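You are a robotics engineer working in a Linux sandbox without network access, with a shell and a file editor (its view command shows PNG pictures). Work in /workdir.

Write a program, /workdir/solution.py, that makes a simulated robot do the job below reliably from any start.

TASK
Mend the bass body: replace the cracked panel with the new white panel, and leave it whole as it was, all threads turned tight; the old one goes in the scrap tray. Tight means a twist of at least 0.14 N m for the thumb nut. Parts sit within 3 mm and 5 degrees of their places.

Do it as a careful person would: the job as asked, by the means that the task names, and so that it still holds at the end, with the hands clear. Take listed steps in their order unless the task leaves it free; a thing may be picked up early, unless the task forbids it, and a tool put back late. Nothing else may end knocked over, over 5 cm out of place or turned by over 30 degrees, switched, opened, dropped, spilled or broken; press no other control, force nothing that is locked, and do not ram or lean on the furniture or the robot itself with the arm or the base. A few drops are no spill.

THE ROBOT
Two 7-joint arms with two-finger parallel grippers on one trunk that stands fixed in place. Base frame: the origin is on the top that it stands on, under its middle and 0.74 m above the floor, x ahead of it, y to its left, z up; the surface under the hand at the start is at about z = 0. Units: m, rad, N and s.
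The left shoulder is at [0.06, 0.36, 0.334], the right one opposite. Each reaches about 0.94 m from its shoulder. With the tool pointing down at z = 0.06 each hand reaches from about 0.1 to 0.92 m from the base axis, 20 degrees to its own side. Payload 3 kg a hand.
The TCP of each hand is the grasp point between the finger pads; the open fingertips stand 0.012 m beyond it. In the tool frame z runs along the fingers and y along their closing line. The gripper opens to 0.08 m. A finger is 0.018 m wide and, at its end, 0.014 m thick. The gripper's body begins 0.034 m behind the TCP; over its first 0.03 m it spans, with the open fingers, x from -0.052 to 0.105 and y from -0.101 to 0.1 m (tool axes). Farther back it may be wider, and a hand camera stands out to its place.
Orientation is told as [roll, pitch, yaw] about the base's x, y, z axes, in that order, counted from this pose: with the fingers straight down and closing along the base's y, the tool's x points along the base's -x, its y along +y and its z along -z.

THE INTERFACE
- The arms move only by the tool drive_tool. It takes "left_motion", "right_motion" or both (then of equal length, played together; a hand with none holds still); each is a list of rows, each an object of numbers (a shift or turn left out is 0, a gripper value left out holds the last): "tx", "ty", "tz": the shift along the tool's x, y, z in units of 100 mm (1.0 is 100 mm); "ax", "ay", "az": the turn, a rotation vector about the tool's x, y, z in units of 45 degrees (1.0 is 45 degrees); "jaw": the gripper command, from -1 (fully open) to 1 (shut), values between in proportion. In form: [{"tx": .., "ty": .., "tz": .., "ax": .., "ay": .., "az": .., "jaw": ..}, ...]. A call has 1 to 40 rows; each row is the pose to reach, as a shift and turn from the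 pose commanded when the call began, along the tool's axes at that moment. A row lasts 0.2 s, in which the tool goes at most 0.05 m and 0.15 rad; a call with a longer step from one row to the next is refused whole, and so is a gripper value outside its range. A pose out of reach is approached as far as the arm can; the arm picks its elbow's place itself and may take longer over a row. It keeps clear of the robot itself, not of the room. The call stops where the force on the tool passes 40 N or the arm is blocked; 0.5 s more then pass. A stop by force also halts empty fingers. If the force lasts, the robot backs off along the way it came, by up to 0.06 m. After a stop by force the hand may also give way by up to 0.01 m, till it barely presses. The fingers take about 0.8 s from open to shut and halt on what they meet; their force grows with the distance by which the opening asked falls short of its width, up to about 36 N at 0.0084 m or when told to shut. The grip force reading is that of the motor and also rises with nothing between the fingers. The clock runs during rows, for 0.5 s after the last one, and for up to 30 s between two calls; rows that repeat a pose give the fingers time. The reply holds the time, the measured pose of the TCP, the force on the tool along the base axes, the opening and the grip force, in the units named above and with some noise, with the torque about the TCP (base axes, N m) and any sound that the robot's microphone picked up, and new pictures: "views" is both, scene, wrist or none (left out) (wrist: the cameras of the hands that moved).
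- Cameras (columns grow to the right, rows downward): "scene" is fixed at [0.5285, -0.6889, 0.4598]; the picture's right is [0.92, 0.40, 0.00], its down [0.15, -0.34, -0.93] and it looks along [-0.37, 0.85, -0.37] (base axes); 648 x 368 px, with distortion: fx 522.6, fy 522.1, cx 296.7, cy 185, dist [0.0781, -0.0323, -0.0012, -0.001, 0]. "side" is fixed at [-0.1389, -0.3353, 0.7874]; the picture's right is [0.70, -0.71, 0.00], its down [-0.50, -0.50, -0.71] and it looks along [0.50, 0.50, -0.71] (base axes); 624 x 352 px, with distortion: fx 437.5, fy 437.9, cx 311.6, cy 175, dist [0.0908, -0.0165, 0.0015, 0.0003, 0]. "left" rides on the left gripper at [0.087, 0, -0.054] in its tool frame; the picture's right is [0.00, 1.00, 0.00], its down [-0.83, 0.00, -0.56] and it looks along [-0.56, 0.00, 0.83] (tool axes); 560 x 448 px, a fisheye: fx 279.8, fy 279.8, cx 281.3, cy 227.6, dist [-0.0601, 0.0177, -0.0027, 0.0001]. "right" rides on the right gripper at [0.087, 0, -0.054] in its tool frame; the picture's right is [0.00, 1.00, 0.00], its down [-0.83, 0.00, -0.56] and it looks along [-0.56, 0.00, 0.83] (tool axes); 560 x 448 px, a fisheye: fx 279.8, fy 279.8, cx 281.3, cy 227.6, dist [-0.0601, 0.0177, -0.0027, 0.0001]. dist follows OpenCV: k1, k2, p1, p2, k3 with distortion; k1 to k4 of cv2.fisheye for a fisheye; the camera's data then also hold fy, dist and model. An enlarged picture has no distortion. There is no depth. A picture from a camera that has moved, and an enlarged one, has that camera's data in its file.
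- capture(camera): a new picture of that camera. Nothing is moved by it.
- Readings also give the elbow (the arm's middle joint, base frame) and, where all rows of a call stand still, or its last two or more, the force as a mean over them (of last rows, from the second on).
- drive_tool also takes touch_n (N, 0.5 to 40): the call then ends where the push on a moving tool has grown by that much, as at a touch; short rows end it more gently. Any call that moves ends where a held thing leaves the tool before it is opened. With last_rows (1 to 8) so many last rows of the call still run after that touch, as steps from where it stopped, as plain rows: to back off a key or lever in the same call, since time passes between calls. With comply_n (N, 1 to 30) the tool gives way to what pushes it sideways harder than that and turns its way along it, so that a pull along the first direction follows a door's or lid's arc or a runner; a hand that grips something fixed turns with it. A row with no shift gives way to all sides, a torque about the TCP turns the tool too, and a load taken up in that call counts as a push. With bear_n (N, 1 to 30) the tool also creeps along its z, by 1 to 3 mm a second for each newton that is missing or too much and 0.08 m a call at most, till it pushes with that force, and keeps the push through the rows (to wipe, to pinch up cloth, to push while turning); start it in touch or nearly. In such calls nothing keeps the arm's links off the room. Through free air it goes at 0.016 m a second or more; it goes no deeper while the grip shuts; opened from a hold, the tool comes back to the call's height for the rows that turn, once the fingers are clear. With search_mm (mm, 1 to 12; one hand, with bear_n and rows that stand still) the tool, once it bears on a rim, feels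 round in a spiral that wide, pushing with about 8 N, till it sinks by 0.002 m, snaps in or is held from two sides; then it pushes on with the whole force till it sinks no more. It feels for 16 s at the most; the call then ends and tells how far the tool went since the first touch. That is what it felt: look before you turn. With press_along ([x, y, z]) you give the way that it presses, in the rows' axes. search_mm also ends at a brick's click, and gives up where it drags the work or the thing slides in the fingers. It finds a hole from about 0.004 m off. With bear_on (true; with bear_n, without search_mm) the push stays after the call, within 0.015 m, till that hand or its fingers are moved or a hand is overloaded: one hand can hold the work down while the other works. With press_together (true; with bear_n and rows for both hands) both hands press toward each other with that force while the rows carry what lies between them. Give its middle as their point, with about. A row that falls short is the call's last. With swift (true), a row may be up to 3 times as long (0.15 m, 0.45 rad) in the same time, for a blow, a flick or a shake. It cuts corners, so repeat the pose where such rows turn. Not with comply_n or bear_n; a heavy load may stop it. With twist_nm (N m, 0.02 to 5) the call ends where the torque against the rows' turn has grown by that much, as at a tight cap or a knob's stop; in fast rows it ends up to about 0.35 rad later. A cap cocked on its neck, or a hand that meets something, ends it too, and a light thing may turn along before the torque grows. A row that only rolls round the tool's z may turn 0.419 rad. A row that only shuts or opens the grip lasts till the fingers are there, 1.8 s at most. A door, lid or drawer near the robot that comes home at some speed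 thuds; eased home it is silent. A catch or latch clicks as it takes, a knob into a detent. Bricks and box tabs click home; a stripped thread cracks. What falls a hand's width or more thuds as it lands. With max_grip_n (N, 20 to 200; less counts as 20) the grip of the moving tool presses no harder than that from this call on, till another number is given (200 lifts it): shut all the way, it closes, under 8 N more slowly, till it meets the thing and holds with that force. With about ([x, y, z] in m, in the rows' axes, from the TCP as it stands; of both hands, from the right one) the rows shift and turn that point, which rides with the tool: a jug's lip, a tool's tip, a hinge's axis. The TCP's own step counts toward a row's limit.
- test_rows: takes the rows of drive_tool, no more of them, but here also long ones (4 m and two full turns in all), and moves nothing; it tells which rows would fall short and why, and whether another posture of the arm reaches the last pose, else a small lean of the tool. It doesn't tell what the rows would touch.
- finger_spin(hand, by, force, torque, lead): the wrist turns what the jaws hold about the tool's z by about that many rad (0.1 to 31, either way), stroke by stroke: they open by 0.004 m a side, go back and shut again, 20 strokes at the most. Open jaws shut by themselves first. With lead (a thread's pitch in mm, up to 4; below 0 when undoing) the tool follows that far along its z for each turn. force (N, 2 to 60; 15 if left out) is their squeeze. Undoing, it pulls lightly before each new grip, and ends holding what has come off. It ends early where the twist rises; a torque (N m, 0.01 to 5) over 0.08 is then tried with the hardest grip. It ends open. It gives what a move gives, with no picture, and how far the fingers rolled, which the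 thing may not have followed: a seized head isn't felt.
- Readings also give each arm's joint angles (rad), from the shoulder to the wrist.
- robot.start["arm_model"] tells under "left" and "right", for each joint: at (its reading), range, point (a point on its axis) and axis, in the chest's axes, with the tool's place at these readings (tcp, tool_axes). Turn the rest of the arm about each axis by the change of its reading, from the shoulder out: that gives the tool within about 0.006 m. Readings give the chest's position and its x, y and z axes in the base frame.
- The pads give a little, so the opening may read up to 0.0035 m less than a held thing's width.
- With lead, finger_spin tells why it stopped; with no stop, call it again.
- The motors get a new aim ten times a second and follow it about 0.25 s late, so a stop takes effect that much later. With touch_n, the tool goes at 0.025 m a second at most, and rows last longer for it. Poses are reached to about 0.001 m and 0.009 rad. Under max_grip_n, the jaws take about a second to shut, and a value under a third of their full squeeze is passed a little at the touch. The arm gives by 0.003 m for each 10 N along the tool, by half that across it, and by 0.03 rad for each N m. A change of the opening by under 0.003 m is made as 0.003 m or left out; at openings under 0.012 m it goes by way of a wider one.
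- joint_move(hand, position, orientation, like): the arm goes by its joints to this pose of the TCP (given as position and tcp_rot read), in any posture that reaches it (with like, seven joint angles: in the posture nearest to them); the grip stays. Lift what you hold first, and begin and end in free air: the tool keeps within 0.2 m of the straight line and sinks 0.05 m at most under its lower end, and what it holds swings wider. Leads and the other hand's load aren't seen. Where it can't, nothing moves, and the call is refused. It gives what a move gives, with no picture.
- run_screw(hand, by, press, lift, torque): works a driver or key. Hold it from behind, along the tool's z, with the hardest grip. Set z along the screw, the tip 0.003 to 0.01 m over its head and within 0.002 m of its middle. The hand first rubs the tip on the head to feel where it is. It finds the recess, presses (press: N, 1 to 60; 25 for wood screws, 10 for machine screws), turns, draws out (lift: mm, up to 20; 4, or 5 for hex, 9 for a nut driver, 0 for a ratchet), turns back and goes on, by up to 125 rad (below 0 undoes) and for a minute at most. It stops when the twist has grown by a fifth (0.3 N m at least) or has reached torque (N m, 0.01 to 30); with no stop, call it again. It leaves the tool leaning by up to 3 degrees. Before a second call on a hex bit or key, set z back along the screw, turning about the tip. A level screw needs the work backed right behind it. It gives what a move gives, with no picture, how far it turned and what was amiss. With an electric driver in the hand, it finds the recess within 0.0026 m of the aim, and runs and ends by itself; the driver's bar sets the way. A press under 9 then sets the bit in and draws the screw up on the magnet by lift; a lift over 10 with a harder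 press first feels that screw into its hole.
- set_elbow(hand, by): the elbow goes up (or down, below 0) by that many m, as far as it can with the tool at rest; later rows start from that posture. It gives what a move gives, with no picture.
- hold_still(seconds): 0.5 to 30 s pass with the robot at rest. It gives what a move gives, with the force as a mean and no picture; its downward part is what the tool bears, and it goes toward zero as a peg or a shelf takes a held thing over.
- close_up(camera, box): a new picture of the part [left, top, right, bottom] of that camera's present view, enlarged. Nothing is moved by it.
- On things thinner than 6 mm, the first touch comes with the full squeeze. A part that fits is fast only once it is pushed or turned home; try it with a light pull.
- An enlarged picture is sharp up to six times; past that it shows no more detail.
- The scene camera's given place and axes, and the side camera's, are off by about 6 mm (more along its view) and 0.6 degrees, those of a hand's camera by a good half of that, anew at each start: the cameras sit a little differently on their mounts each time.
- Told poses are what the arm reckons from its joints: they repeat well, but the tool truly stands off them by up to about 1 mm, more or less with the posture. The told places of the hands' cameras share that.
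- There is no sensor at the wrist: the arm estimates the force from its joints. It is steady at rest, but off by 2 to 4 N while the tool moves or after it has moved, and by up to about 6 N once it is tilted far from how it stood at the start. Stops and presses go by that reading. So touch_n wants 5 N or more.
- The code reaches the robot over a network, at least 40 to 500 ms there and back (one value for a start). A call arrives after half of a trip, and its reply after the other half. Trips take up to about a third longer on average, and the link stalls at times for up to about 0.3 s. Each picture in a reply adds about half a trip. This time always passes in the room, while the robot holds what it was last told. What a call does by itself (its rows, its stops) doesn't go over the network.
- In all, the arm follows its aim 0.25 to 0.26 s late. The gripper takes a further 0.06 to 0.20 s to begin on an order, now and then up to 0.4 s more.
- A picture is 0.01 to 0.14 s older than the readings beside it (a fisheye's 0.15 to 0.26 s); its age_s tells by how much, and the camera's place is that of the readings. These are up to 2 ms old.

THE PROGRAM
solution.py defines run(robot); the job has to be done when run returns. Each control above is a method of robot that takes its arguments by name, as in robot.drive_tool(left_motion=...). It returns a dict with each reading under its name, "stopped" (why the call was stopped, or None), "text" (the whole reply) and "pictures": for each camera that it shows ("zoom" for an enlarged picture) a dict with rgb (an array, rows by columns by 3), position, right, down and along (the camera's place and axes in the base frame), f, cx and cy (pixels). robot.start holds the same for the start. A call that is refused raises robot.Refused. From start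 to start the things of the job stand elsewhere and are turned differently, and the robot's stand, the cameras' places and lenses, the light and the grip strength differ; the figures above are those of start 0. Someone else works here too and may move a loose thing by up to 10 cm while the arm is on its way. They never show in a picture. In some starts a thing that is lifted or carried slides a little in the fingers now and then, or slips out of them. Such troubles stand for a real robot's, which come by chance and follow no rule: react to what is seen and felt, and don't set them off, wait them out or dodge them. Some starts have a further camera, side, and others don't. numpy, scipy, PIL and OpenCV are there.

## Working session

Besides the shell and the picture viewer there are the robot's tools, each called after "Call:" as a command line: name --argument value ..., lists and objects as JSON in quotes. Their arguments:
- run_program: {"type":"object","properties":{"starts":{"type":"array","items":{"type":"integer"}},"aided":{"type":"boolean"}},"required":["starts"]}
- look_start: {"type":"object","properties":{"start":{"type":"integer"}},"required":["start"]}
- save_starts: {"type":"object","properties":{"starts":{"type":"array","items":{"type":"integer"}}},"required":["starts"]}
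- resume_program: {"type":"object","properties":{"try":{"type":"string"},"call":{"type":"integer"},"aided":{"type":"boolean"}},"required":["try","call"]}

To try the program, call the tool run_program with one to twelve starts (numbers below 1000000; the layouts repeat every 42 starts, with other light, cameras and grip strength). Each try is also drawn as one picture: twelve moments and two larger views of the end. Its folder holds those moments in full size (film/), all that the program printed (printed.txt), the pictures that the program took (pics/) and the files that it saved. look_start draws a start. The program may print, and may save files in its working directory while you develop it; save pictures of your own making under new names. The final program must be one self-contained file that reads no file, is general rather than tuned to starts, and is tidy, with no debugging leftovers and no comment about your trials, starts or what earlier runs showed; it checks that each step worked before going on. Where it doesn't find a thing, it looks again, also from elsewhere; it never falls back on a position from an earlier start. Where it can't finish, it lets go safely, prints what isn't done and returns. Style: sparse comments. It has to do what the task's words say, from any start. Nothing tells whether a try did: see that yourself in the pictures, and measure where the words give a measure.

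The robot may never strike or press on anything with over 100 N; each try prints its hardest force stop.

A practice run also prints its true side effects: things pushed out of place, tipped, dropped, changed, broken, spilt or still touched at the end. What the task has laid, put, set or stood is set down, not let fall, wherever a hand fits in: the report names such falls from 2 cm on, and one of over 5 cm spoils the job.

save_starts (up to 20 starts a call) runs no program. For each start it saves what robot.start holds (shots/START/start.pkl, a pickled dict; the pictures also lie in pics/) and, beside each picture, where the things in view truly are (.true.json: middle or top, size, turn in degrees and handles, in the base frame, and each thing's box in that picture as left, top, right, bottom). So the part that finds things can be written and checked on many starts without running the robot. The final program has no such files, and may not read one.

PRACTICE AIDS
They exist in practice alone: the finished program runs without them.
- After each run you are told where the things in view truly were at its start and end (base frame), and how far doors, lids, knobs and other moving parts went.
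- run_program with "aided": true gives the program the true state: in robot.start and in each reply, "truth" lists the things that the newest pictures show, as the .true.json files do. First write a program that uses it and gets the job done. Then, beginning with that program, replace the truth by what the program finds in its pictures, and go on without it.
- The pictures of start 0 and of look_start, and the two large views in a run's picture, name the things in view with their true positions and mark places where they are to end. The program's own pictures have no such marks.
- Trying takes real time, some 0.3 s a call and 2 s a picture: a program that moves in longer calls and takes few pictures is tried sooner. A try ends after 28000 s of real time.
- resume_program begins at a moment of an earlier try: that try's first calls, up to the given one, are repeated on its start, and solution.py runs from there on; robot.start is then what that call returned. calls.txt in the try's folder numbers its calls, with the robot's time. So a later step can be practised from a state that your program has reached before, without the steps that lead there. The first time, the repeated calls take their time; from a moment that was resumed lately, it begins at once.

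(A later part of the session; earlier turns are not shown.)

```bash
cd /workdir; cat src/hand.py
```

```text
"""Mend the bass body: swap the cracked control panel for the white one.

The left hand takes off the switch tip, knobs and thumb nuts, stands them on the body and puts them back;
the right hand moves the two panels. Things are found by fitting their outlines in the hand cameras' pictures.
"""
import math

import cv2
import numpy as np
from scipy.spatial.transform import Rotation as Rot

DOWN = np.diag([-1.0, 1.0, -1.0])
UP = np.array([0.0, 0.0, 1.0])
QUARTER = math.pi / 2
LEFT_SHOULDER = (0.06, 0.36)


class Trouble(Exception):
    """A step did not work."""


class Slipped(Trouble):
    """The held thing has left the fingers."""


class Stuck(Trouble):
    """The arm cannot go on in its posture."""


def turn(vector):
    return Rot.from_rotvec(vector).as_matrix()


def spin(angle):
    return turn([0, 0, angle])


def nearest(angle, to, period=2 * math.pi):
    return angle + period * round((to - angle) / period)


def at(p, z):
    return np.array([p[0], p[1], z])


def gap(a, b):
    return math.hypot(a[0] - b[0], a[1] - b[1])


def pose(place, yaw, lean=(0, 0)):
    """A pose of the tool: its place, its yaw (not wrapped) and its lean about the base's x and y."""
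    return np.array([*place, yaw, *lean], float)


def axes_of(p):
    return turn([p[4], p[5], 0]) @ spin(p[3]) @ DOWN


def pose_of(place, axes, near):
    m = axes @ DOWN
    yaw = nearest(math.atan2(m[1, 0] - m[0, 1], m[0, 0] + m[1, 1]), near)
    return pose(place, yaw, Rot.from_matrix(m @ spin(-yaw)).as_rotvec()[:2])


def raised(p, height):
    return p + [0, 0, height, 0, 0, 0]


def row(start, end):
    axes = axes_of(start)
    shift = axes.T @ (end[:3] - start[:3]) * 10
    twist = Rot.from_matrix(axes.T @ axes_of(end)).as_rotvec() / (math.pi / 4)
    return dict(zip(('tx', 'ty', 'tz', 'ax', 'ay', 'az'), map(float, (*shift, *twist))))


def jaw(opening):
    return {'jaw': float(1 - opening / 0.04)}


class Hand:
    """One arm with its camera. aim is the pose last commanded, load the width of what it holds."""

    def __init__(self, robot, side):
        self.robot, self.side, self.reply = robot, side, robot.start
        self.sign = 1 if side == 'left' else -1
        self.aim, self.load, self.mount = self.pose, None, np.zeros(6)

    def read(self, name):
        return np.array(self.reply[f'{self.side}_{name}'], float)

    @property
    def pose(self):
        q = self.read('joint angles')
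        wound = (q[6] - q[0] - q[2]) * self.sign
        return pose_of(self.read('position'), Rot.from_euler('xyz', self.read('tcp_rot')).as_matrix() @ DOWN, wound)

    @property
    def opening(self):
        return float(self.read('opening'))

    def call(self, name, **args):
        try:
            self.reply = getattr(self.robot, name)(**args)
        except self.robot.Refused as refusal:
            raise Trouble(f'a move was refused: {refusal}')
        trace(self, name, args)  #DEV
        return self.reply['stopped'] or ''

    def heard(self, sound):
        return any(line.startswith('heard') and sound in line for line in self.reply['text'].splitlines())

    def drive(self, rows, end, **args):
        """Play rows that lead to the pose end; tells whether a touch, twist or search that was asked for ended them."""
        start = self.aim
        stopped = self.call('drive_tool', **{f'{self.side}_motion': rows}, **args)
        short = 'out of reach' in self.reply['text']
        now, scale = self.pose, np.array([1, 1, 1, 0.1, 0.1, 0.1])
        now[3] = nearest(now[3], start[3] + (end[3] - start[3]) / 2)
        felt = bool(stopped) and bool(args.keys() & {'touch_n', 'twist_nm', 'search_mm'})
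        if felt:
            way = (end - start) * scale
            end = start + (end - start) * ((now - start) * scale @ way) / (way @ way + 1e-12)
        if short or (stopped and 'asked' not in stopped):
            self.aim = now
        else:
            self.aim = end + (0.3 * (now - end) if np.abs((now - end) * scale).max() < 0.002 else 0)
        if self.load and (self.opening < self.load - 0.005 or 'left the tool' in stopped):
            self.load = None
            raise Slipped('a part slipped from the fingers')
        if short:
            raise Stuck(f'the {self.side} hand cannot reach there')
        if stopped and not felt:
            raise Trouble(f'the {self.side} hand met something')
        return felt

    def move(self, *stops, step=0.035, opening=None, rest=0, touch=None, picture=False):
        """Go straight from pose to pose; with touch (N), tells whether it touched on the way."""
        path = []
        for start, end in zip((self.aim, *stops), stops):
            way = end - start
            n = max(1, math.ceil(np.linalg.norm(way[:3]) / step), math.ceil((abs(way[3]) + math.hypot(*way[4:])) / 0.13))
            path += [start + way * i / n for i in range(1, n + 1)]
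        path += path[-1:] * rest
        while path:
            count = min([40] + [max(i, 1) for i, p in enumerate(path) if abs(p[3] - self.aim[3]) > 2.9])
            part, path = path[:count], path[count:]
            rows = [{**row(self.aim, p), **({} if opening is None else jaw(opening))} for p in part]
            sabotage(self, rows, touch)  #DEV
            args = {'touch_n': touch} if touch else {'views': 'wrist'} if picture and not path else {}
            if self.drive(rows, part[-1], **args):
                return True
        return False

    def upright(self, z, yaw=None):
        """The pose straight over or under the present one, with the fingers pointing down."""
        return pose(at(self.aim, z), self.aim[3] if yaw is None else yaw)

    def settle(self, to, **args):
        self.move(to, rest=1, **args)
        for _ in range(2):
            if gap(self.pose, to) > 0.0008:
                self.move(to, rest=2)

    def heading(self, place):
        """The way from the shoulder to a place."""
        return math.atan2(place[1] - self.sign * LEFT_SHOULDER[1], place[0] - LEFT_SHOULDER[0])

    def back_off(self):
        """Rise, and keep from the wall behind the table."""
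        self.move(self.upright(0.36), pose([min(self.aim[0], 0.42), self.aim[1], 0.36], self.aim[3]))

    def swing(self, to):
        """Go by the joints to an upright pose in free air; unlike a straight way, this leaves the arm untwisted."""
        heading = self.heading(to)
        self.call('joint_move', hand=self.side, position=to[:3].tolist(), orientation=[0, 0, float(nearest(to[3], 0))],
                  like=[-self.sign * heading, 0, 0, 2.4, 0, 0.9, float(self.sign * (to[3] - heading))])
        self.aim = self.pose

    def unwind(self):
        self.back_off()
        self.swing(self.aim)

    def look(self, *stops, **args):
        self.move(*stops, rest=2, picture=True, **args)
        return View(self.reply['pictures'][self.side], self.mount, self.opening > 0.038)

    def reaches(self, poses):
        report = self.robot.test_rows(**{f'{self.side}_motion': [row(self.aim, p) for p in poses]})
        trace_test(report)  #DEV
        return 'would fall short' not in report['text']

    def open(self, opening):
        self.load = None
        self.drive([jaw(opening)], self.aim)

    def shut(self, width):
        self.drive([jaw(0)], self.aim)
        if not -0.004 < self.opening - width < 0.002:
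            raise Trouble('the grasp missed')
        self.load = width

    def grip(self, to, width, slack=0.003):
        """Come down over a thing and shut on it; tells whether the fingers got to within slack of their depth."""
        self.settle(to - [*axes_of(to)[:, 2] * (self.aim[2] - to[2]), 0, 0, 0])
        if self.move(to, step=0.005, touch=10):
            if self.pose[2] > to[2] + slack:
                return False
            self.move(raised(self.aim, 0.001))
        self.shut(width)
        return True

    def probe(self, force):
        """Feel round for a bore, then push with this force."""
        self.drive([{}, {}], self.aim, bear_n=force, search_mm=5)

    def roll(self, angle, sink=0.0, step=0.41, before=(), after=(), **args):
        """Turn about the tool's z (above 0 clockwise) while going along it by sink."""
        n = max(1, math.ceil(abs(angle) / step))
        rows = [{'az': float(angle * i / n / (math.pi / 4)), 'tz': float(sink * 10 * i / n)} for i in range(1, n + 1)]
        rows = [*before, *rows, *({**rows[-1], **extra} for extra in after)]
        return self.drive(rows, self.aim - [0, 0, sink, angle, 0, 0], **args)
```

```bash
cd /workdir; sed -n 1,380p src/job.py
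```

```text
PANEL_MIDDLE = BODY_TOP + 0.004
TRAY_FLOOR = 0.004
GRIP = 0.014  # of the TCP over the foot of what it takes: the fingertips stay 2 mm clear
CARRY = 0.083 + GRIP  # over the posts and knobs
LOOK = 0.12
PITCH = 0.00125
LEAD = PITCH / (2 * math.pi)
STROKE = 4.0
THREAD = 39.5  # rad from the seat till a nut is free
TIGHT = 0.22
NUT_FREE = 0.060  # foot of a nut that rests on its stud
NUT_JAWS = 0.031
PANEL_WIDTH = 0.042
PANEL_JAWS = 0.049
ALL_WAYS = np.radians([0, 90, -45, 45, -15, 75, -60, 30, 15, -75, 60, -30])
TRIES = 8


class Part:
    """A thing to be moved; way leads over the body to the spot where it waits.

    place is None while it sits on its posts; dropped tells that it may lie anyhow, fell that it left the fingers,
    inverted that it was felt to be upside down.
    """

    def __init__(self, shape, post=0, seat=BODY_TOP, way=()):
        self.shape, self.post, self.seat, self.way = shape, post, seat, way
        self.width = 2 * shape.half[1] - 0.001
        self.jaws = self.width + 0.013
        self.place, self.dropped, self.fell, self.inverted = None, False, False, False
        self.name, self.misses = shape.name + (f' {post}' if post else ''), 0


def over(place, yaw, z):
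    """The pose that puts the hand's camera straight above a place."""
    return pose(at(place, z) + spin(yaw) @ [0.087, 0, 0], yaw)


def on_body(panel, along, inward):
    """A point of the body's top, in mm from the panel's middle."""
    return panel.point(along / 1000, -inward / 1000, -0.004)


def calibrate(hand, panel, poses):
    """Learn how the hand's camera sits from looks at the panel from several sides."""
    views = [hand.look(p) for p in poses if hand.reaches([p])]
    if len(views) >= 3:
        (panel,), mount = fit(views, [panel], LEVEL, (24, 16, 12, 8, 5, 3, 2), np.zeros(6))
        seen('calibrate', panel); log('MOUNT', mount * 1000, len(views))  #DEV
        if panel.sure > 0.6:
            hand.mount = mount
            return panel, views
    raise Trouble(f'the {hand.side} camera could not be checked on the panel')


def convinces(views, thing, credit=0):
    if thing.shape.round and np.mean([view.colour_match(thing) for view in views]) < 0.16:
        return False
    return thing.sure + credit > (0.5 if thing.shape.round else 0.6) and thing.foot > -0.006


def hunt(hand, shape, near, yaw, limits, taken=()):
    """Look for a thing about a place, ever farther off, from pairs of stands whose middle keeps within limits."""
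    floors, count = ((0,), 1) if shape is TRAY else ((BODY_TOP + 0.004, 0), 8) if shape.round else ((0.004, 0.03, 0.06), 2)
    for dx, dy, z in ((0, 0, 0.17 if shape.round else 0.27), (0, 0, 0.3), (0, 0.12, 0.27), (0, -0.12, 0.27), (-0.1, 0, 0.27),
                      (0.1, 0, 0.27), (0, 0.24, 0.31), (0, -0.24, 0.31)):
        middle = near + [dx, dy, 0]
        x, y = np.clip(middle[:2], *limits)
        stands = [pose([x + side, y, z] + spin(yaw) @ [0.02, 0, 0], yaw) for side in (-0.035, 0.035)]
        if not hand.reaches([hand.upright(z)] + stands):
            continue
        hand.move(hand.upright(max(z, hand.aim[2])))
        views = [hand.look(stand) for stand in stands]
        guesses = [guess for floor in floors for view in views[:1 + shape.round]
                   for guess in search(view, shape, middle, (z * 0.8, z * 0.7), floor + shape.half[2], count)
                   if not any(view.in_line(guess.place, place) for place in taken)]
        if shape in (OLD_PANEL, NEW_PANEL):
            guesses += [guess for floor in (BODY_TOP, 0) for guess in
                        search(views[1], shape, middle, (z * 0.8, z * 0.7), floor + shape.half[1], on_edge=True)]
        found = []
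        for guess in sorted(guesses, key=lambda thing: 2 * gap(thing.place, near) * shape.round - thing.sure)[:12]:
            thing = in_any_attitude(views, guess)
            seen('cand', thing)  #DEV
            if convinces(views, thing) and not any(views[0].in_line(thing.place, place) for place in taken):
                found.append(thing)
                if thing.sure > 0.8:
                    break
        if found:
            return max(found, key=lambda thing: thing.sure)
    raise Trouble(f'the {shape.name} was not found')


class Controls:
    """The left hand's work: switch tip, knobs and thumb nuts."""

    def __init__(self, hand):
        self.hand, self.panel = hand, None
        self.parts = [Part(TIP, 0, 0.057, [(-50, 38), (42, 40), (85, 172)]),
                      Part(KNOB, 1, 0.062, [(42, 40), (42, 125)]),
                      Part(KNOB, 2, 0.062, [(78, 125)]),
                      Part(KNOB, 3, 0.062, [(114, 125)]),
                      Part(NUT, 1, 0.052, [(42, 40), (42, 75)]),
                      Part(NUT, 2, 0.052, [(78, 75)]),
                      Part(NUT, 3, 0.052, [(114, 75)])]

    @property
    def yaw(self):
        return nearest(self.panel.yaw, -QUARTER, math.pi)

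    def post(self, part):
        return self.panel.point(POSTS[part.post], 0, 0)

    def seated(self, part):
        return at(self.post(part), part.seat + part.shape.half[2])

    def where(self, part):
        return self.seated(part) if part.place is None else part.place

    def above(self, place, z):
        return pose(at(place, z), self.yaw)

    def find_panel(self, shape):
        self.hand.move(self.hand.upright(max(self.hand.aim[2], 0.25)))
        for middle in ([0.30, -0.08], [0.32, -0.22], [0.40, -0.05], [0.32, 0.05]):
            view = self.hand.look(pose(at(middle, 0.30), -QUARTER))
            guesses = search(view, shape, middle, (0.25, 0.25), PANEL_MIDDLE, 3)
            panel = best_fit([view], guesses, LEVEL) if guesses else None
            seen('find_panel', panel)  #DEV
            if panel and panel.sure > 0.5:
                return Thing(shape, panel.place, spin(nearest(panel.yaw, self.panel.yaw if self.panel else QUARTER, math.pi)))
        raise Trouble(f'the {shape.name} was not found on the body')

    def survey(self):
        self.panel = self.find_panel(OLD_PANEL)
        yaws = self.yaw + np.array([QUARTER, 0, -QUARTER, -2.6])
        self.panel, views = calibrate(self.hand, self.panel, [pose(at(self.panel.place, 0.15), y) for y in yaws])
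        ends = fit(views, [Thing(TIP, self.panel.point(u, 0, 0.019)) for u in (POSTS[0], POSTS[-1])], UPRIGHT)
        if ends[1].sure > ends[0].sure:
            self.panel.axes = spin(self.panel.yaw + math.pi)
        self.hand.move(self.above(self.panel.place, 0.15))

    def watch_post(self, part):
        """Look at a post from close by, and follow the body if it has shifted."""
        for _ in range(2):
            stand = self.above(self.post(part) + spin(self.yaw) @ [0.04, 0, 0], LOOK)
            view = self.hand.look(stand, opening=part.jaws)
            panel = best_fit([view], [self.panel], LEVEL * [1, 1, 0, 0, 0, 0.2])
            seen('watch', panel)  #DEV
            if panel.sure > 0.6 and gap(panel.place, self.panel.place) < 0.004:
                self.panel = panel
                return view
            self.panel = self.find_panel(self.panel.shape)
            self.panel = best_fit([self.hand.look(self.above(self.panel.place, 0.15))], [self.panel], LEVEL)
        raise Trouble('the panel is not seen well on the body')

    def sits(self, part, thing):
        return gap(thing.place, self.post(part)) < 0.003 and math.sin(thing.tilt) < 0.3

    def on_post(self, part):
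        """The part as seen on its post from two sides, or None."""
        views = [self.watch_post(part), self.hand.look(self.above(self.post(part) - spin(self.yaw) @ [0.012, 0, 0], LOOK))]
        thing = best_fit(views, [Thing(part.shape, self.seated(part) + UP * z) for z in (0, 0.004, 0.008)], LOOSE)
        seen('on post', thing)  #DEV
        return thing if thing.sure > (0.72 if part.dropped else 0.55) and self.sits(part, thing) else None

    def sight(self, part):
        """The part as it is now seen, on its post or elsewhere."""
        if part.dropped or part.place is None:
            thing = self.on_post(part)
            if thing:
                return thing
            part.place, part.dropped = self.where(part), True
        else:
            self.watch_post(part)
        return self.find(part)

    def find(self, part):
        """Where a loose part is, and how it stands or lies."""
        hand = self.hand
        if not part.dropped:
            guess = Thing(part.shape, at(part.place, BODY_TOP + part.shape.half[2]))
            views = [hand.look(over(guess.place, self.yaw, LOOK), opening=part.jaws), hand.look(self.above(guess.place, LOOK))]
            thing = best_fit(views, [guess], LOOSE)
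            seen('standing', thing)  #DEV
            part.dropped = thing.sure < 0.6 or abs(thing.foot - BODY_TOP) > 0.003
        if part.dropped:
            thing, views = self.track_down(part)
            part.place = thing.place
        if part.shape is KNOB and thing.tilt < 0.15 and views[0].sees_bore(thing):
            return best_fit(views, [thing.flipped()], LOOSE)
        if part.shape is NUT:  # alike either way up; a half-turned one has its top to the right
            top = thing.axes[:, 2]
            return thing.flipped() if (top[1] > 0 if thing.lies else (top[2] < 0) != part.inverted) else thing
        return thing

    def track_down(self, part):
        """Hunt for a part that has strayed, and make sure of it from close by."""
        hand = self.hand
        taken = [self.where(p) for p in self.parts if p is not part and (part.shape, p.shape) != (KNOB, NUT)]
        for _ in range(3):
            thing = hunt(hand, part.shape, part.place, self.yaw, ((0.235, -0.22), (self.panel.place[0] + 0.205, 0.6)), taken)
            taken.append(thing.place)
            x, y, _ = thing.place - self.panel.place
            if x > (0.24 if y < 0.12 else 0.14):
                continue  # too near the wall or the leaflet
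            z = max(thing.foot + 0.07, 0.11)
            stands = [self.above(thing.place + spin(self.yaw) @ shift, z)
                      for shift in ([0.087, 0, 0], [0.05, math.copysign(0.045, 0.06 - x), 0], [0, 0, 0])]
            stands = [stand for stand in stands if hand.reaches([self.above(stand, hand.aim[2]), stand])]
            if stands:
                hand.move(self.above(stands[0], hand.aim[2]), opening=part.jaws)
                views = [hand.look(stand) for stand in stands]
                thing = in_any_attitude(views, thing)
                seen('found', thing)  #DEV
                if convinces(views, thing, 0.2 if gap(thing.place, part.place) < 0.04 else 0):
                    return thing, views
        raise Trouble(f'the {part.name} was not found')

    def room(self, part, place, yaw):
        """How far the fingers would stay from the posts, the panel and the other parts while they grip at a place."""
        rounds = [(self.where(p), p.shape.half[0]) for p in self.parts if p is not part]
        rounds += [(self.panel.point(u, 0, 0), HOLE) for u in POSTS]
        if place[2] < PANEL_MIDDLE + 0.0055:
            rounds += [(self.panel.point(u, 0, 0), PANEL_WIDTH / 2) for u in np.linspace(-0.08, 0.08, 17)]
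        x, y, _ = np.abs((np.array([middle for middle, _ in rounds]) - place) @ spin(yaw)).T
        outside = np.maximum([x - 0.009, np.maximum(part.width / 2 - y, y - part.jaws / 2 - 0.014)], 0)
        return np.min(np.hypot(*outside) - [radius for _, radius in rounds])

    def take(self, part, thing, yaws, slack=0.003):
        """Grip a part, trying the roomiest of these yaws; tells whether the fingers got down."""
        hand = self.hand
        foot = BODY_TOP if abs(thing.foot - BODY_TOP) < 0.003 else thing.foot
        yaws = sorted(yaws, key=lambda yaw: -min(self.room(part, thing.place, yaw), 0.003))[:4]
        for yaw in np.roll(yaws, -part.misses):
            part.misses += 1
            high = pose(at(thing.place, max(foot + GRIP + 0.02, CARRY)), yaw)
            endwise = abs(spin(yaw)[:, 1] @ thing.axes[:, 2]) > 0.8
            hand.move(high, opening=part.jaws)
            if hand.grip(pose(at(thing.place, foot + GRIP), yaw), 2 * part.shape.half[2] if endwise else part.width, slack):
                part.misses = 0
                return True
            hand.move(high)
        return False

    def take_on_post(self, part, thing):
        if not self.take(part, thing, [self.yaw]):
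            raise Trouble(f'the fingers have no room at the {part.name}')

    def take_loose(self, part, thing, yaws, slack=0.003):
        """Like take; a part that has strayed is first lifted gently, lest the fingers hold a post."""
        hand, taken = self.hand, self.take(part, thing, yaws, slack)
        if taken and part.dropped and hand.move(raised(hand.aim, 0.006), step=0.002, touch=15):
            hand.open(part.jaws)
            raise Trouble(f'the {part.name} is not loose')
        return taken

    def pick_up(self, part, thing):
        """Lift a loose part upright; tells how far its middle is from the TCP."""
        hand = self.hand
        for _ in range(5):
            if thing.tilt < 0.15 and self.take_loose(part, thing, self.yaw + ALL_WAYS):
                offset = (thing.place - hand.pose[:3]) @ axes_of(hand.aim)[:, 0]
                hand.move(hand.upright(CARRY), hand.upright(CARRY, self.yaw), step=0.015)
                return offset * axes_of(hand.aim)[:, 0]
            self.set_upright(part, thing)
            thing = self.find(part)
        raise Trouble(f'the {part.name} does not stand')

    def set_upright(self, part, thing):
        """Move a part to a clear place; if it lies or is upside down, grip it anew from a slant and turn it up."""
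        hand, top = self.hand, thing.axes[:, 2]
        heading = math.atan2(top[1], top[0]) if math.sin(thing.tilt) > 0.15 else self.yaw
        yaws = heading + (np.array([0, 0.3, -0.3, QUARTER]) if thing.lies else ALL_WAYS)
        slack = max(thing.place[2] - thing.foot - 0.001, 0.003)  # the fingertips must get down to its middle
        if not self.take_loose(part, thing, [nearest(yaw, -QUARTER, math.pi) for yaw in yaws], slack):
            raise Trouble(f'the fingers have no room at the {part.name}')
        ahead = axes_of(hand.aim)[:, 0] @ top
        bench, high = on_body(self.panel, -90, 178), CARRY + 0.012
        slants = [(-QUARTER, 0.53), (QUARTER, 0.85)]  # the camera leaves less room on its side
        (yaw, lean), (last_yaw, last_lean) = slants[::-1] if thing.lies and ahead < 0 else slants
        hand.move(hand.upright(high), pose(at(bench, high), hand.aim[3]), pose(at(bench, high), yaw), step=0.015)
        self.touch_down(pose(at(bench, BODY_TOP + GRIP), yaw))
        if abs(ahead) > 0.5 if thing.lies else top[2] < 0:
            hand.open(part.width + 0.005)
            hand.move(pose(at(bench + [0, 0.005, 0], BODY_TOP + 0.016), yaw, (-lean, 0)), rest=1)
            hand.shut(part.width)
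            hand.move(raised(hand.aim, 0.015), hand.upright(CARRY), hand.upright(CARRY, last_yaw), step=0.015)
            self.touch_down(pose(at(bench, BODY_TOP + GRIP), last_yaw, (-last_lean, 0)))
        hand.open(part.jaws)
        part.place, part.dropped, part.inverted = bench, True, False
        hand.move(raised(hand.aim, 0.04), hand.upright(LOOK + 0.02), hand.upright(LOOK + 0.02, self.yaw))

    def touch_down(self, to):
        self.hand.move(raised(to, 0.016), step=0.02)
        if not self.hand.move(raised(to, -0.008), step=0.002, touch=5):
            raise Trouble('a part found no rest on the body')

    def stand(self, part):
        """Carry the held part to its spot on the body and set it down."""
        hand, way = self.hand, [on_body(self.panel, *point) for point in part.way]
        way = way if gap(hand.aim, self.post(part)) < 0.02 else way[-1:]
        hand.move(hand.upright(CARRY), *[self.above(point, CARRY) for point in way], step=0.02)
        self.touch_down(self.above(way[-1], BODY_TOP + GRIP))
        hand.open(part.jaws)
        guess = Thing(part.shape, way[-1] + UP * part.shape.half[2])
        thing = best_fit([hand.look(hand.upright(LOOK))], [guess], UPRIGHT)
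        seen('stood', thing)  #DEV
        part.place = thing.place
        if thing.sure < 0.5:
            part.dropped = True
            raise Trouble(f'the {part.name} does not stand')

    def strokes(self, part, count, way, lead=LEAD, **args):
        """Turn a nut stroke by stroke, way 1 tightening; with twist_nm it ends early where the nut is felt to bind."""
        hand, post, binds = self.hand, self.post(part), 0
        start = hand.heading(post) - 0.8 + way * STROKE / 2  # centred in the wrist's range
        z = part.seat + GRIP + (way > 0) * STROKE * lead
        hand.open(NUT_JAWS)
        hand.settle(pose(at(post, z), hand.aim[3]), step=0.005)
        for _ in range(count):
            hand.roll(hand.aim[3] - start, hand.aim[2] - z, before=[jaw(NUT_JAWS)], after=[{}, {}, jaw(0)])
            if abs(hand.opening - part.width) > 0.003:
                raise Trouble(f'the fingers do not hold the {part.name}')
            binds += hand.roll(way * STROKE, way * STROKE * lead, **args)
            if binds > 1:
                break

    def comes_free(self, part):
        """Turn the held nut back a little, and try to lift it."""
        hand, part.place = self.hand, None
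        hand.roll(-1.5, -1.5 * LEAD)
        if not hand.move(raised(hand.aim, 0.008), step=0.002, touch=9):
            part.place = hand.aim[:3]
        return part.place is not None

    def unscrew(self, part, thing):
        hand = self.hand
        if part.dropped:
            self.take_on_post(part, thing)
            if self.comes_free(part):
                return
        else:
            hand.move(self.above(self.post(part), CARRY))
        for count in (math.ceil(THREAD / STROKE), 1, 2, 4, 6):
            self.strokes(part, count, -1)
            hand.roll(hand.aim[3] - self.yaw + 1.5, hand.aim[2] - NUT_FREE - GRIP, before=[jaw(NUT_JAWS)], after=[{}])
            hand.shut(part.width)
            if self.comes_free(part):
                return
        raise Trouble(f'the {part.name} does not come off')

    def screw_on(self, part):
        hand = self.hand
        self.strokes(part, int(THREAD / STROKE - 0.7), 1, twist_nm=0.3)
        for _ in range(5):
            hand.open(NUT_JAWS)
            hand.roll(hand.aim[3] - self.yaw)
            hand.settle(self.above(self.post(part), part.seat + GRIP + 0.002), step=0.005)
            stopped = hand.call('finger_spin', hand=hand.side, by=10, force=15, torque=TIGHT, lead=PITCH * 1000)
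            hand.aim = hand.pose
            if 'torque asked' in stopped:
                self.strokes(part, 2, 1, lead=0, step=0.2)  # a last nip; the pads slip before the thread can suffer
                return
        raise Trouble(f'the {part.name} does not get tight')

    def pull_off(self, part, thing):
        hand, part.place = self.hand, None
        if part.shape is NUT:
            self.unscrew(part, thing)
        else:
            self.take_on_post(part, thing if part.dropped else Thing(part.shape, at(thing.place, self.seated(part)[2])))
        hand.move(hand.upright(CARRY - 0.005), step=0.005)
        if hand.read('ft_force')[2] < -12:
            part.place = None
            hand.move(hand.upright(part.seat + GRIP), step=0.005)
            raise Trouble(f'the {part.name} does not come off')
        part.place = hand.aim[:3]
```

```bash
cd /workdir; sed -n 381,740p src/job.py
```

```text
    def take_off(self, part):
        thing = self.sight(part)
        if self.sits(part, thing):
            self.pull_off(part, thing)
        else:
            self.pick_up(part, thing)
        self.stand(part)

    def bring(self, part, thing):
        """Pick a loose part up and hold it just over its post."""
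        hand = self.hand
        place = self.post(part) - self.pick_up(part, thing)
        way = [] if part.dropped else [on_body(self.panel, *point) for point in part.way[-2::-1]]
        hand.move(*[self.above(point, CARRY) for point in way + [place]], step=0.02)
        hand.settle(self.above(place, CARRY - 0.003))

    def put_on(self, part):
        hand, thing = self.hand, self.sight(part)
        sits = self.sits(part, thing)
        if sits:
            self.take_on_post(part, thing)
        else:
            self.bring(part, thing)
        if part.shape is NUT:
            if not sits or self.comes_free(part):
                self.lower_nut(part)
            self.screw_on(part)
        else:
            self.press(part)
        fast = part.shape is NUT or hand.heard('snap')
        hand.open(part.jaws)
        hand.move(hand.upright(LOOK), hand.upright(LOOK, self.yaw))
        thing = self.on_post(part)
        if thing.foot > part.seat + 0.004 if thing else not fast:
            raise Trouble(f'the {part.name} is not seated')

    def lower_nut(self, part):
        hand, rest = self.hand, NUT_FREE + GRIP
        hand.move(hand.upright(rest - 0.006), step=0.002, touch=6)
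        if hand.pose[2] > rest + 0.007:
            hand.probe(8)
        log('THREAD', part.name, hand.pose[2])  #DEV
        if hand.pose[2] > rest + 0.007:
            raise Trouble(f'the {part.name} does not go onto its post')
        part.inverted = hand.pose[2] < rest - 0.004  # the thread catches only one way up
        if part.inverted:
            raise Trouble(f'the {part.name} is upside down')
        part.place = None

    def press(self, part):
        hand, home = self.hand, part.seat + GRIP
        hand.move(hand.upright(home - 0.02), step=0.002, touch=22)
        log('THREAD', part.name, hand.pose[2], hand.heard('snap'))  #DEV
        if not hand.heard('snap'):
            hand.probe(28)
            log('THREAD', 'probe', hand.pose[2], hand.heard('snap'))  #DEV
        if hand.heard('snap') or hand.pose[2] < home + 0.005:
            part.place = None
        if not hand.heard('snap') and hand.pose[2] > home + 0.001:
            raise Trouble(f'the {part.name} does not snap home')

    def recover(self, part=None):
        """After a trouble: leave the hand empty and clear of the work."""
        hand = self.hand
        if hand.load and part.place is not None:
            self.stand(part)
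        hand.open(max(hand.opening + 0.004, part.jaws if part else 0))
        if hand.aim[2] < 0.1:
            hand.move(raised(hand.aim, 0.02), hand.upright(max(hand.aim[2] + 0.02, LOOK)))
        if part:
            hand.move(hand.upright(hand.aim[2], self.yaw))

    def make_room(self):
        self.hand.move(self.hand.upright(0.2), pose([0.42, 0.30, 0.38], 0), pose([0.36, 0.60, 0.42], 0))

    def stand_clear(self):
        self.hand.move(self.hand.upright(0.2))

    def come_back(self):
        self.panel.shape = NEW_PANEL
        self.hand.move(pose([0.42, 0.30, 0.38], 0), self.above(self.panel.place, 0.25))


class Panels:
    """The right hand's work: the two panels. posts is the pose that a panel has on the body."""

    def __init__(self, hand, controls):
        self.hand, self.controls = hand, controls
        self.old, self.new = Part(OLD_PANEL), Part(NEW_PANEL)
        self.posts = self.tray = self.held = self.taken_at = None

    def survey(self):
        rough = self.controls.panel
        near, panel = rough.place + [0.045, 0.045, 0], Thing(OLD_PANEL, rough.place, spin(nearest(rough.yaw, QUARTER, math.pi)))
        self.hand.swing(pose(at(near, 0.28), 0))
        poses = [pose(at(near, 0.16), panel.yaw + a) for a in (-QUARTER, 0, QUARTER)]
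        self.posts, _ = calibrate(self.hand, panel, poses + [over(panel.place, panel.yaw, 0.15)])
        self.new.place = self.posts.point(0.29, 0.03, 0)
        self.tray = self.find(TRAY, self.posts.point(0.32, -0.1, 0))

    def find(self, shape, near):
        if self.hand.aim[0] < 0.3:
            self.hand.move(self.hand.upright(0.135), pose([0.3, self.hand.aim[1], 0.135], self.hand.aim[3]))
        thing = hunt(self.hand, shape, near, QUARTER, ((0.335, -0.6), (self.posts.place[0] + 0.165, 0.6)))
        if thing.axes[1, 0] < 0:
            thing.axes = thing.axes @ spin(math.pi)
        seen('found', thing)  #DEV
        return thing

    def in_tray(self):
        return Thing(OLD_PANEL, at(self.tray.place, TRAY_FLOOR + 0.004), self.tray.axes, POSTS)

    def holding(self, panel, along):
        """The tool's pose on a panel, so far along it from its middle; it follows a sideways tilt only part way."""
        axes = panel.axes @ turn([np.clip(panel.roll, -0.35, 0.35) - panel.roll, 0, 0])
        return pose_of(panel.point(along, 0, 0) + axes[:, 2] * (GRIP - 0.004), axes @ DOWN, QUARTER)

    def placing(self, goal):
        """The tool's pose that brings the held panel to a goal."""
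        axes = goal.axes @ self.held.axes.T
        return pose_of(goal.place - axes @ self.held.place, axes, QUARTER)

    def approach(self, grip):
        """The way down to a grip, which keeps the wrist off the other shoulder."""
        return [pose([max(grip[0], 0.3), grip[1], 0.135], grip[3]), pose(at(grip, 0.135), grip[3], grip[4:])]

    def can_hold(self, along, *panels):
        grips = [self.holding(panel, along) for panel in panels]
        margins = [pose(at(p, z) + [-0.002, side, 0], p[3], p[4:])
                   for p in grips for side in (0.005, -0.005) for z in (0.135, p[2] - 0.004, 0.135)]
        return self.hand.reaches(self.approach(grips[0]) + margins)

    def locate(self, part):
        """Find a loose panel, and lay it flat if it stands on its edge."""
        for _ in range(3):
            panel = self.find(part.shape, part.place)
            if not panel.on_edge:
                return panel
            self.lay_flat(part, panel)
        raise Trouble(f'the {part.name} does not lie flat')

    def lay_flat(self, part, panel):
        """Take a panel that stands on its edge by its faces, between the posts, and lay it aside face up."""
        hand, yaw = self.hand, nearest(panel.yaw, QUARTER, math.pi)
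        face = panel.axes[:, 2] * math.copysign(1, panel.axes[2, 2])
        if face[2] < 0.15 and face @ (panel.place - self.posts.place) < 0:  # it has tipped off the posts
            face = -face
        between = nearest((self.posts.place - panel.place) @ panel.axes[:, 0], 0, POST_PITCH)
        for along in np.roll(between + np.array([0, -POST_PITCH, POST_PITCH]), -part.misses):
            part.misses += 1
            self.taken_at = pose(panel.point(along, math.copysign(0.016, panel.roll), 0) + UP * 0.006, yaw)
            if hand.reaches(self.approach(self.taken_at) + [self.taken_at]):
                hand.move(*self.approach(self.taken_at), opening=0.036)
                side = -math.copysign(QUARTER, face @ spin(yaw)[:, 1])
                self.held = Thing(part.shape, [along, 0, 0.022], DOWN @ turn([side, 0, 0]))
                if hand.grip(self.taken_at, 2 * part.shape.half[2]):
                    return self.lay_aside(part)
                hand.move(self.approach(self.taken_at)[1])
        raise Trouble(f'the {part.name} cannot be gripped where it stands')

    def lay_aside(self, part):
        """Lay the held panel on a clear part of the body; one held on edge is left leaning, and tips flat."""
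        hand, side = self.hand, round((DOWN @ self.held.axes)[2, 1])
        goal = Thing(part.shape, on_body(self.controls.panel, -40, 190), self.posts.axes @ turn([side * 1.17, 0, 0]), POSTS)
        goal.place[2] += BODY_TOP - goal.foot
        rise = CARRY + 0.029 * abs(side) - hand.aim[2]
        if rise > 0.006:
            hand.move(raised(hand.aim, rise), step=0.008)
        self.lay(part, goal)

    def take(self, part, panel, goal, play):
        """Look closely at a panel and lift it, if possible with a hold that also serves the goal (tells whether so)."""
        hand, blocked = self.hand, []
        for _ in range(4):
            holds = sorted(np.arange(-0.072, 0.073, 0.012), key=lambda a: abs(a) - 3 * min([abs(a - b) for b in blocked] or [0]))
            holds = [a for a in holds if all(abs(a - b) > 0.02 for b in blocked)]
            along, serves = next(((a, len(ends) > 1) for ends in ([panel, goal], [panel]) for a in holds
                                  if self.can_hold(a, *ends)), (None, False))
            if along is None:
                break
            hand.move(self.approach(self.holding(panel, along))[0], opening=PANEL_JAWS)
            views = []
            for height, side in ((0.11, 0.04 * part.dropped), (0.045, 0)):
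                grip = self.holding(panel, along)
                views.append(hand.look(grip + [side, 0, min(height, 0.16 - grip[2]), 0, 0, 0]))
                before, panel = panel, best_fit(views, [panel], play, WIDE)
                seen('take', panel)  #DEV
                if panel.sure < 0.55 or gap(panel.place, before.place) > 0.012:
                    part.place, part.dropped = before.place, True
                    raise Trouble(f'the {part.name} is not where it was')
            if self.taken_at is None:
                self.posts = panel
            part.place, self.taken_at = panel.place, self.holding(panel, along)
            self.held = Thing(part.shape, [along, 0, GRIP - 0.004], DOWN, POSTS)
            if hand.grip(self.taken_at, PANEL_WIDTH):
                hand.move(raised(hand.aim, 0.012), hand.upright(max(CARRY, hand.aim[2] + 0.035)), step=0.006)
                return serves
            blocked.append(along)
            hand.move(raised(hand.aim, 0.02), self.approach(hand.aim)[1])
        raise Trouble(f'the {part.name} cannot be gripped where it lies')

    def watch_held(self, to, via=()):
        """Go to a pose and measure there how the panel sits in the tool."""
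        view = self.hand.look(*via, to, step=0.025)
        now = self.hand.pose
        axes = axes_of(now)
        guess = Thing(self.held.shape, now[:3] + axes @ self.held.place, axes @ self.held.axes, POSTS)
        best = best_fit([view], [guess], IN_HAND, WIDE)
        if best.sure < 0.8:
            best = best_fit([view], [guess.shifted(np.array([u, 0, 0, 0, pitch, 0])) for u in (0, -0.008, 0.008, -0.016, 0.016)
                                     for pitch in (0, -0.15, 0.15)], IN_HAND, WIDE)
        seen('held', best)  #DEV
        if best.sure < 0.5:
            raise Trouble(f'the {best.shape.name} is not seen well in the hand')
        self.held = Thing(best.shape, axes.T @ (best.place - now[:3]), axes.T @ best.axes, POSTS)
        return view

    def lay(self, part, goal):
        """Set the held panel down at a goal; tells whether it is seen to lie there."""
        hand, down = self.hand, self.placing(goal)
        hand.move(pose(at(down, hand.aim[2]), down[3], down[4:]), raised(down, 0.035), step=0.025)
        if not hand.move(raised(down, -0.01), step=0.003, touch=6) or hand.pose[2] > down[2] + 0.014:
            raise Trouble(f'the {part.name} found no rest')
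        hand.open(PANEL_JAWS)
        panel = best_fit([hand.look(raised(hand.aim, 0.1))], [Thing(part.shape, goal.place, goal.axes, POSTS)], TILTED, WIDE)
        seen('laid', panel)  #DEV
        part.place, part.dropped = goal.place, True
        return panel.sure > 0.5 and gap(panel.place, goal.place) < 0.015 and abs(panel.place[2] - goal.place[2]) < 0.005

    def may_stay(self, part, panel, goal, margins):
        """Whether a panel lies at its goal; one that fell there is first set down anew."""
        fell, part.fell = part.fell, False
        return not fell and np.all(np.abs((panel.place - goal.place) @ goal.axes) < margins)

    def scrap(self, part):
        if self.taken_at is None:
            if part.dropped:
                panel = self.find(part.shape, part.place)
                self.posts = Thing(part.shape, at(panel.place, PANEL_MIDDLE), spin(panel.yaw))
            self.take(part, self.posts, self.in_tray(), LEVEL)
        else:
            panel = self.locate(part)
            if gap(panel.place, self.tray.place) > 0.2:
                self.tray = self.find(TRAY, self.tray.place)
            if self.may_stay(part, panel, self.in_tray(), (0.03, 0.03, 0.006)):
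                return
            if not self.take(part, panel, self.in_tray(), FREE):
                raise Trouble(f'the {part.name} needs another hold')
        past_body = self.placing(self.posts.shifted(np.array([0.235, -0.015, 0, 0, 0, 0])))
        hover = raised(self.placing(self.in_tray()), 0.042)
        turning = past_body if gap(self.taken_at, self.posts.place) < 0.08 else hover
        view = self.watch_held(hover, via=[pose(at(turning, self.hand.aim[2]), turning[3])])
        tray = best_fit([view], [self.tray], LEVEL * [0, 1, 0, 0, 0, 1], WIDE)  # only its long sides show
        seen('tray', tray)  #DEV
        if tray.sure < 0.25 or gap(tray.place, self.tray.place) > 0.008:
            raise Trouble('the scrap tray is not where it was')
        if not self.lay(part, self.in_tray()):
            raise Trouble(f'the {part.name} does not lie in the tray')

    def mount(self, part):
        hand, panel = self.hand, self.locate(part)
        if panel.tilt < 0.03 and self.may_stay(part, panel, self.posts, (0.003, 0.003, 0.004)):
            return
        if not self.take(part, panel, self.posts, FREE if part.dropped else TILTED):
            raise Trouble(f'the {part.name} needs another hold')
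        hover = CARRY - GRIP - BODY_TOP
        for shift in ((0, 0), (0, 0), (0.001, 0), (-0.001, 0), (0, 0.001), (0, -0.001), (0.003, 0), (-0.003, 0)):
            self.watch_held(raised(self.placing(self.posts), hover))
            down = self.placing(self.posts.shifted(np.array([*shift, 0, 0, 0, 0])))
            hand.settle(raised(down, hover - 0.004))
            hand.move(raised(down, -0.006), step=0.002, touch=7)
            log('INSERT', shift, hand.pose[2] - down[2])  #DEV
            if hand.pose[2] < down[2] + 0.004:
                break
            hand.move(raised(down, hover), step=0.01)
        else:
            raise Trouble(f'the {part.name} does not go over the posts')
        hand.open(PANEL_JAWS + 0.004)
        part.place, part.dropped = self.posts.place, True
        views = [hand.look(raised(hand.aim, 0.045)), hand.look(raised(hand.aim, 0.06))]
        panel = best_fit(views, [Thing(part.shape, self.posts.place, self.posts.axes)], TILTED)
        seen('mounted', panel)  #DEV
        if panel.sure < 0.6 or np.linalg.norm(panel.place - self.posts.place) > 0.003:
            raise Trouble(f'the {part.name} does not lie on the body')

    def recover(self, part=None):
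        """After a trouble: leave the hand empty and clear of the work."""
        hand = self.hand
        if hand.load and np.linalg.norm(hand.aim[:3] - self.taken_at[:3]) > 0.008:
            self.lay_aside(part)
        hand.open(max(hand.opening + 0.004, PANEL_JAWS))
        hand.move(raised(hand.aim, 0.01), hand.upright(max(hand.aim[2], 0.135)))
        if part and part.place is not None:
            part.dropped = True

    def make_room(self):
        self.hand.back_off()
        self.hand.swing(pose([0.42, -0.48, 0.36], QUARTER))


def attempt(worker, step, *part):
    """Do a step, and after a trouble clear up and try again from what is then seen."""
    trouble = None
    for _ in range(TRIES):
        try:
            if trouble:
                print(f'Trying again, as {trouble}.')
                worker.recover(*part)
            if isinstance(trouble, Stuck):
                worker.hand.unwind()
            return step(*part)
        except Trouble as new_trouble:
            trouble = new_trouble
            log('TROUBLE', step.__name__, trouble)  #DEV
            if isinstance(trouble, Slipped):
                part[0].place, part[0].dropped, part[0].fell = worker.hand.aim[:3], True, True
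    raise trouble


def withdraw(hand):
    """Set down whatever is held, let go and rise."""
    try:
        if hand.load:
            hand.move(pose(at(hand.aim, 0.012), hand.aim[3], hand.aim[4:]), step=0.004, touch=6)
    except Trouble:
        pass
    try:
        hand.open(min(hand.opening + 0.008, 0.08))
        hand.move(hand.upright(max(hand.aim[2], 0.135)))
    except Trouble as trouble:
        print('The hand is not clear:', trouble)


def plan(robot):
    controls = Controls(Hand(robot, 'left'))
    panels = Panels(Hand(robot, 'right'), controls)
    return [('', controls, controls.hand.back_off), ('', panels, panels.make_room), ('find the body', controls, controls.survey),
            *[(f'take off the {p.name}', controls, controls.take_off, p) for p in controls.parts],
            ('', controls, controls.make_room), ('find the scrap tray', panels, panels.survey),
            ('scrap the cracked panel', panels, panels.scrap, panels.old),
            ('fit the white panel', panels, panels.mount, panels.new),
            ('', panels, panels.make_room), ('', controls, controls.come_back),
            *[(f'put on the {p.name}', controls, controls.put_on, p) for p in reversed(controls.parts)],
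            ('', controls, controls.stand_clear)]


def run(robot):
    steps = plan(robot)
    while steps:
        _, worker, *step = steps[0]
        try:
            attempt(worker, *step)
        except Exception as trouble:
            withdraw(worker.hand)
            print(f'Stopped, as {trouble}. Not done:', '; '.join(words for words, *_ in steps if words) or 'raise the hand')
            return
        steps.pop(0)
        _SAB['n'] = 0  #DEV
    print('Done.')
```

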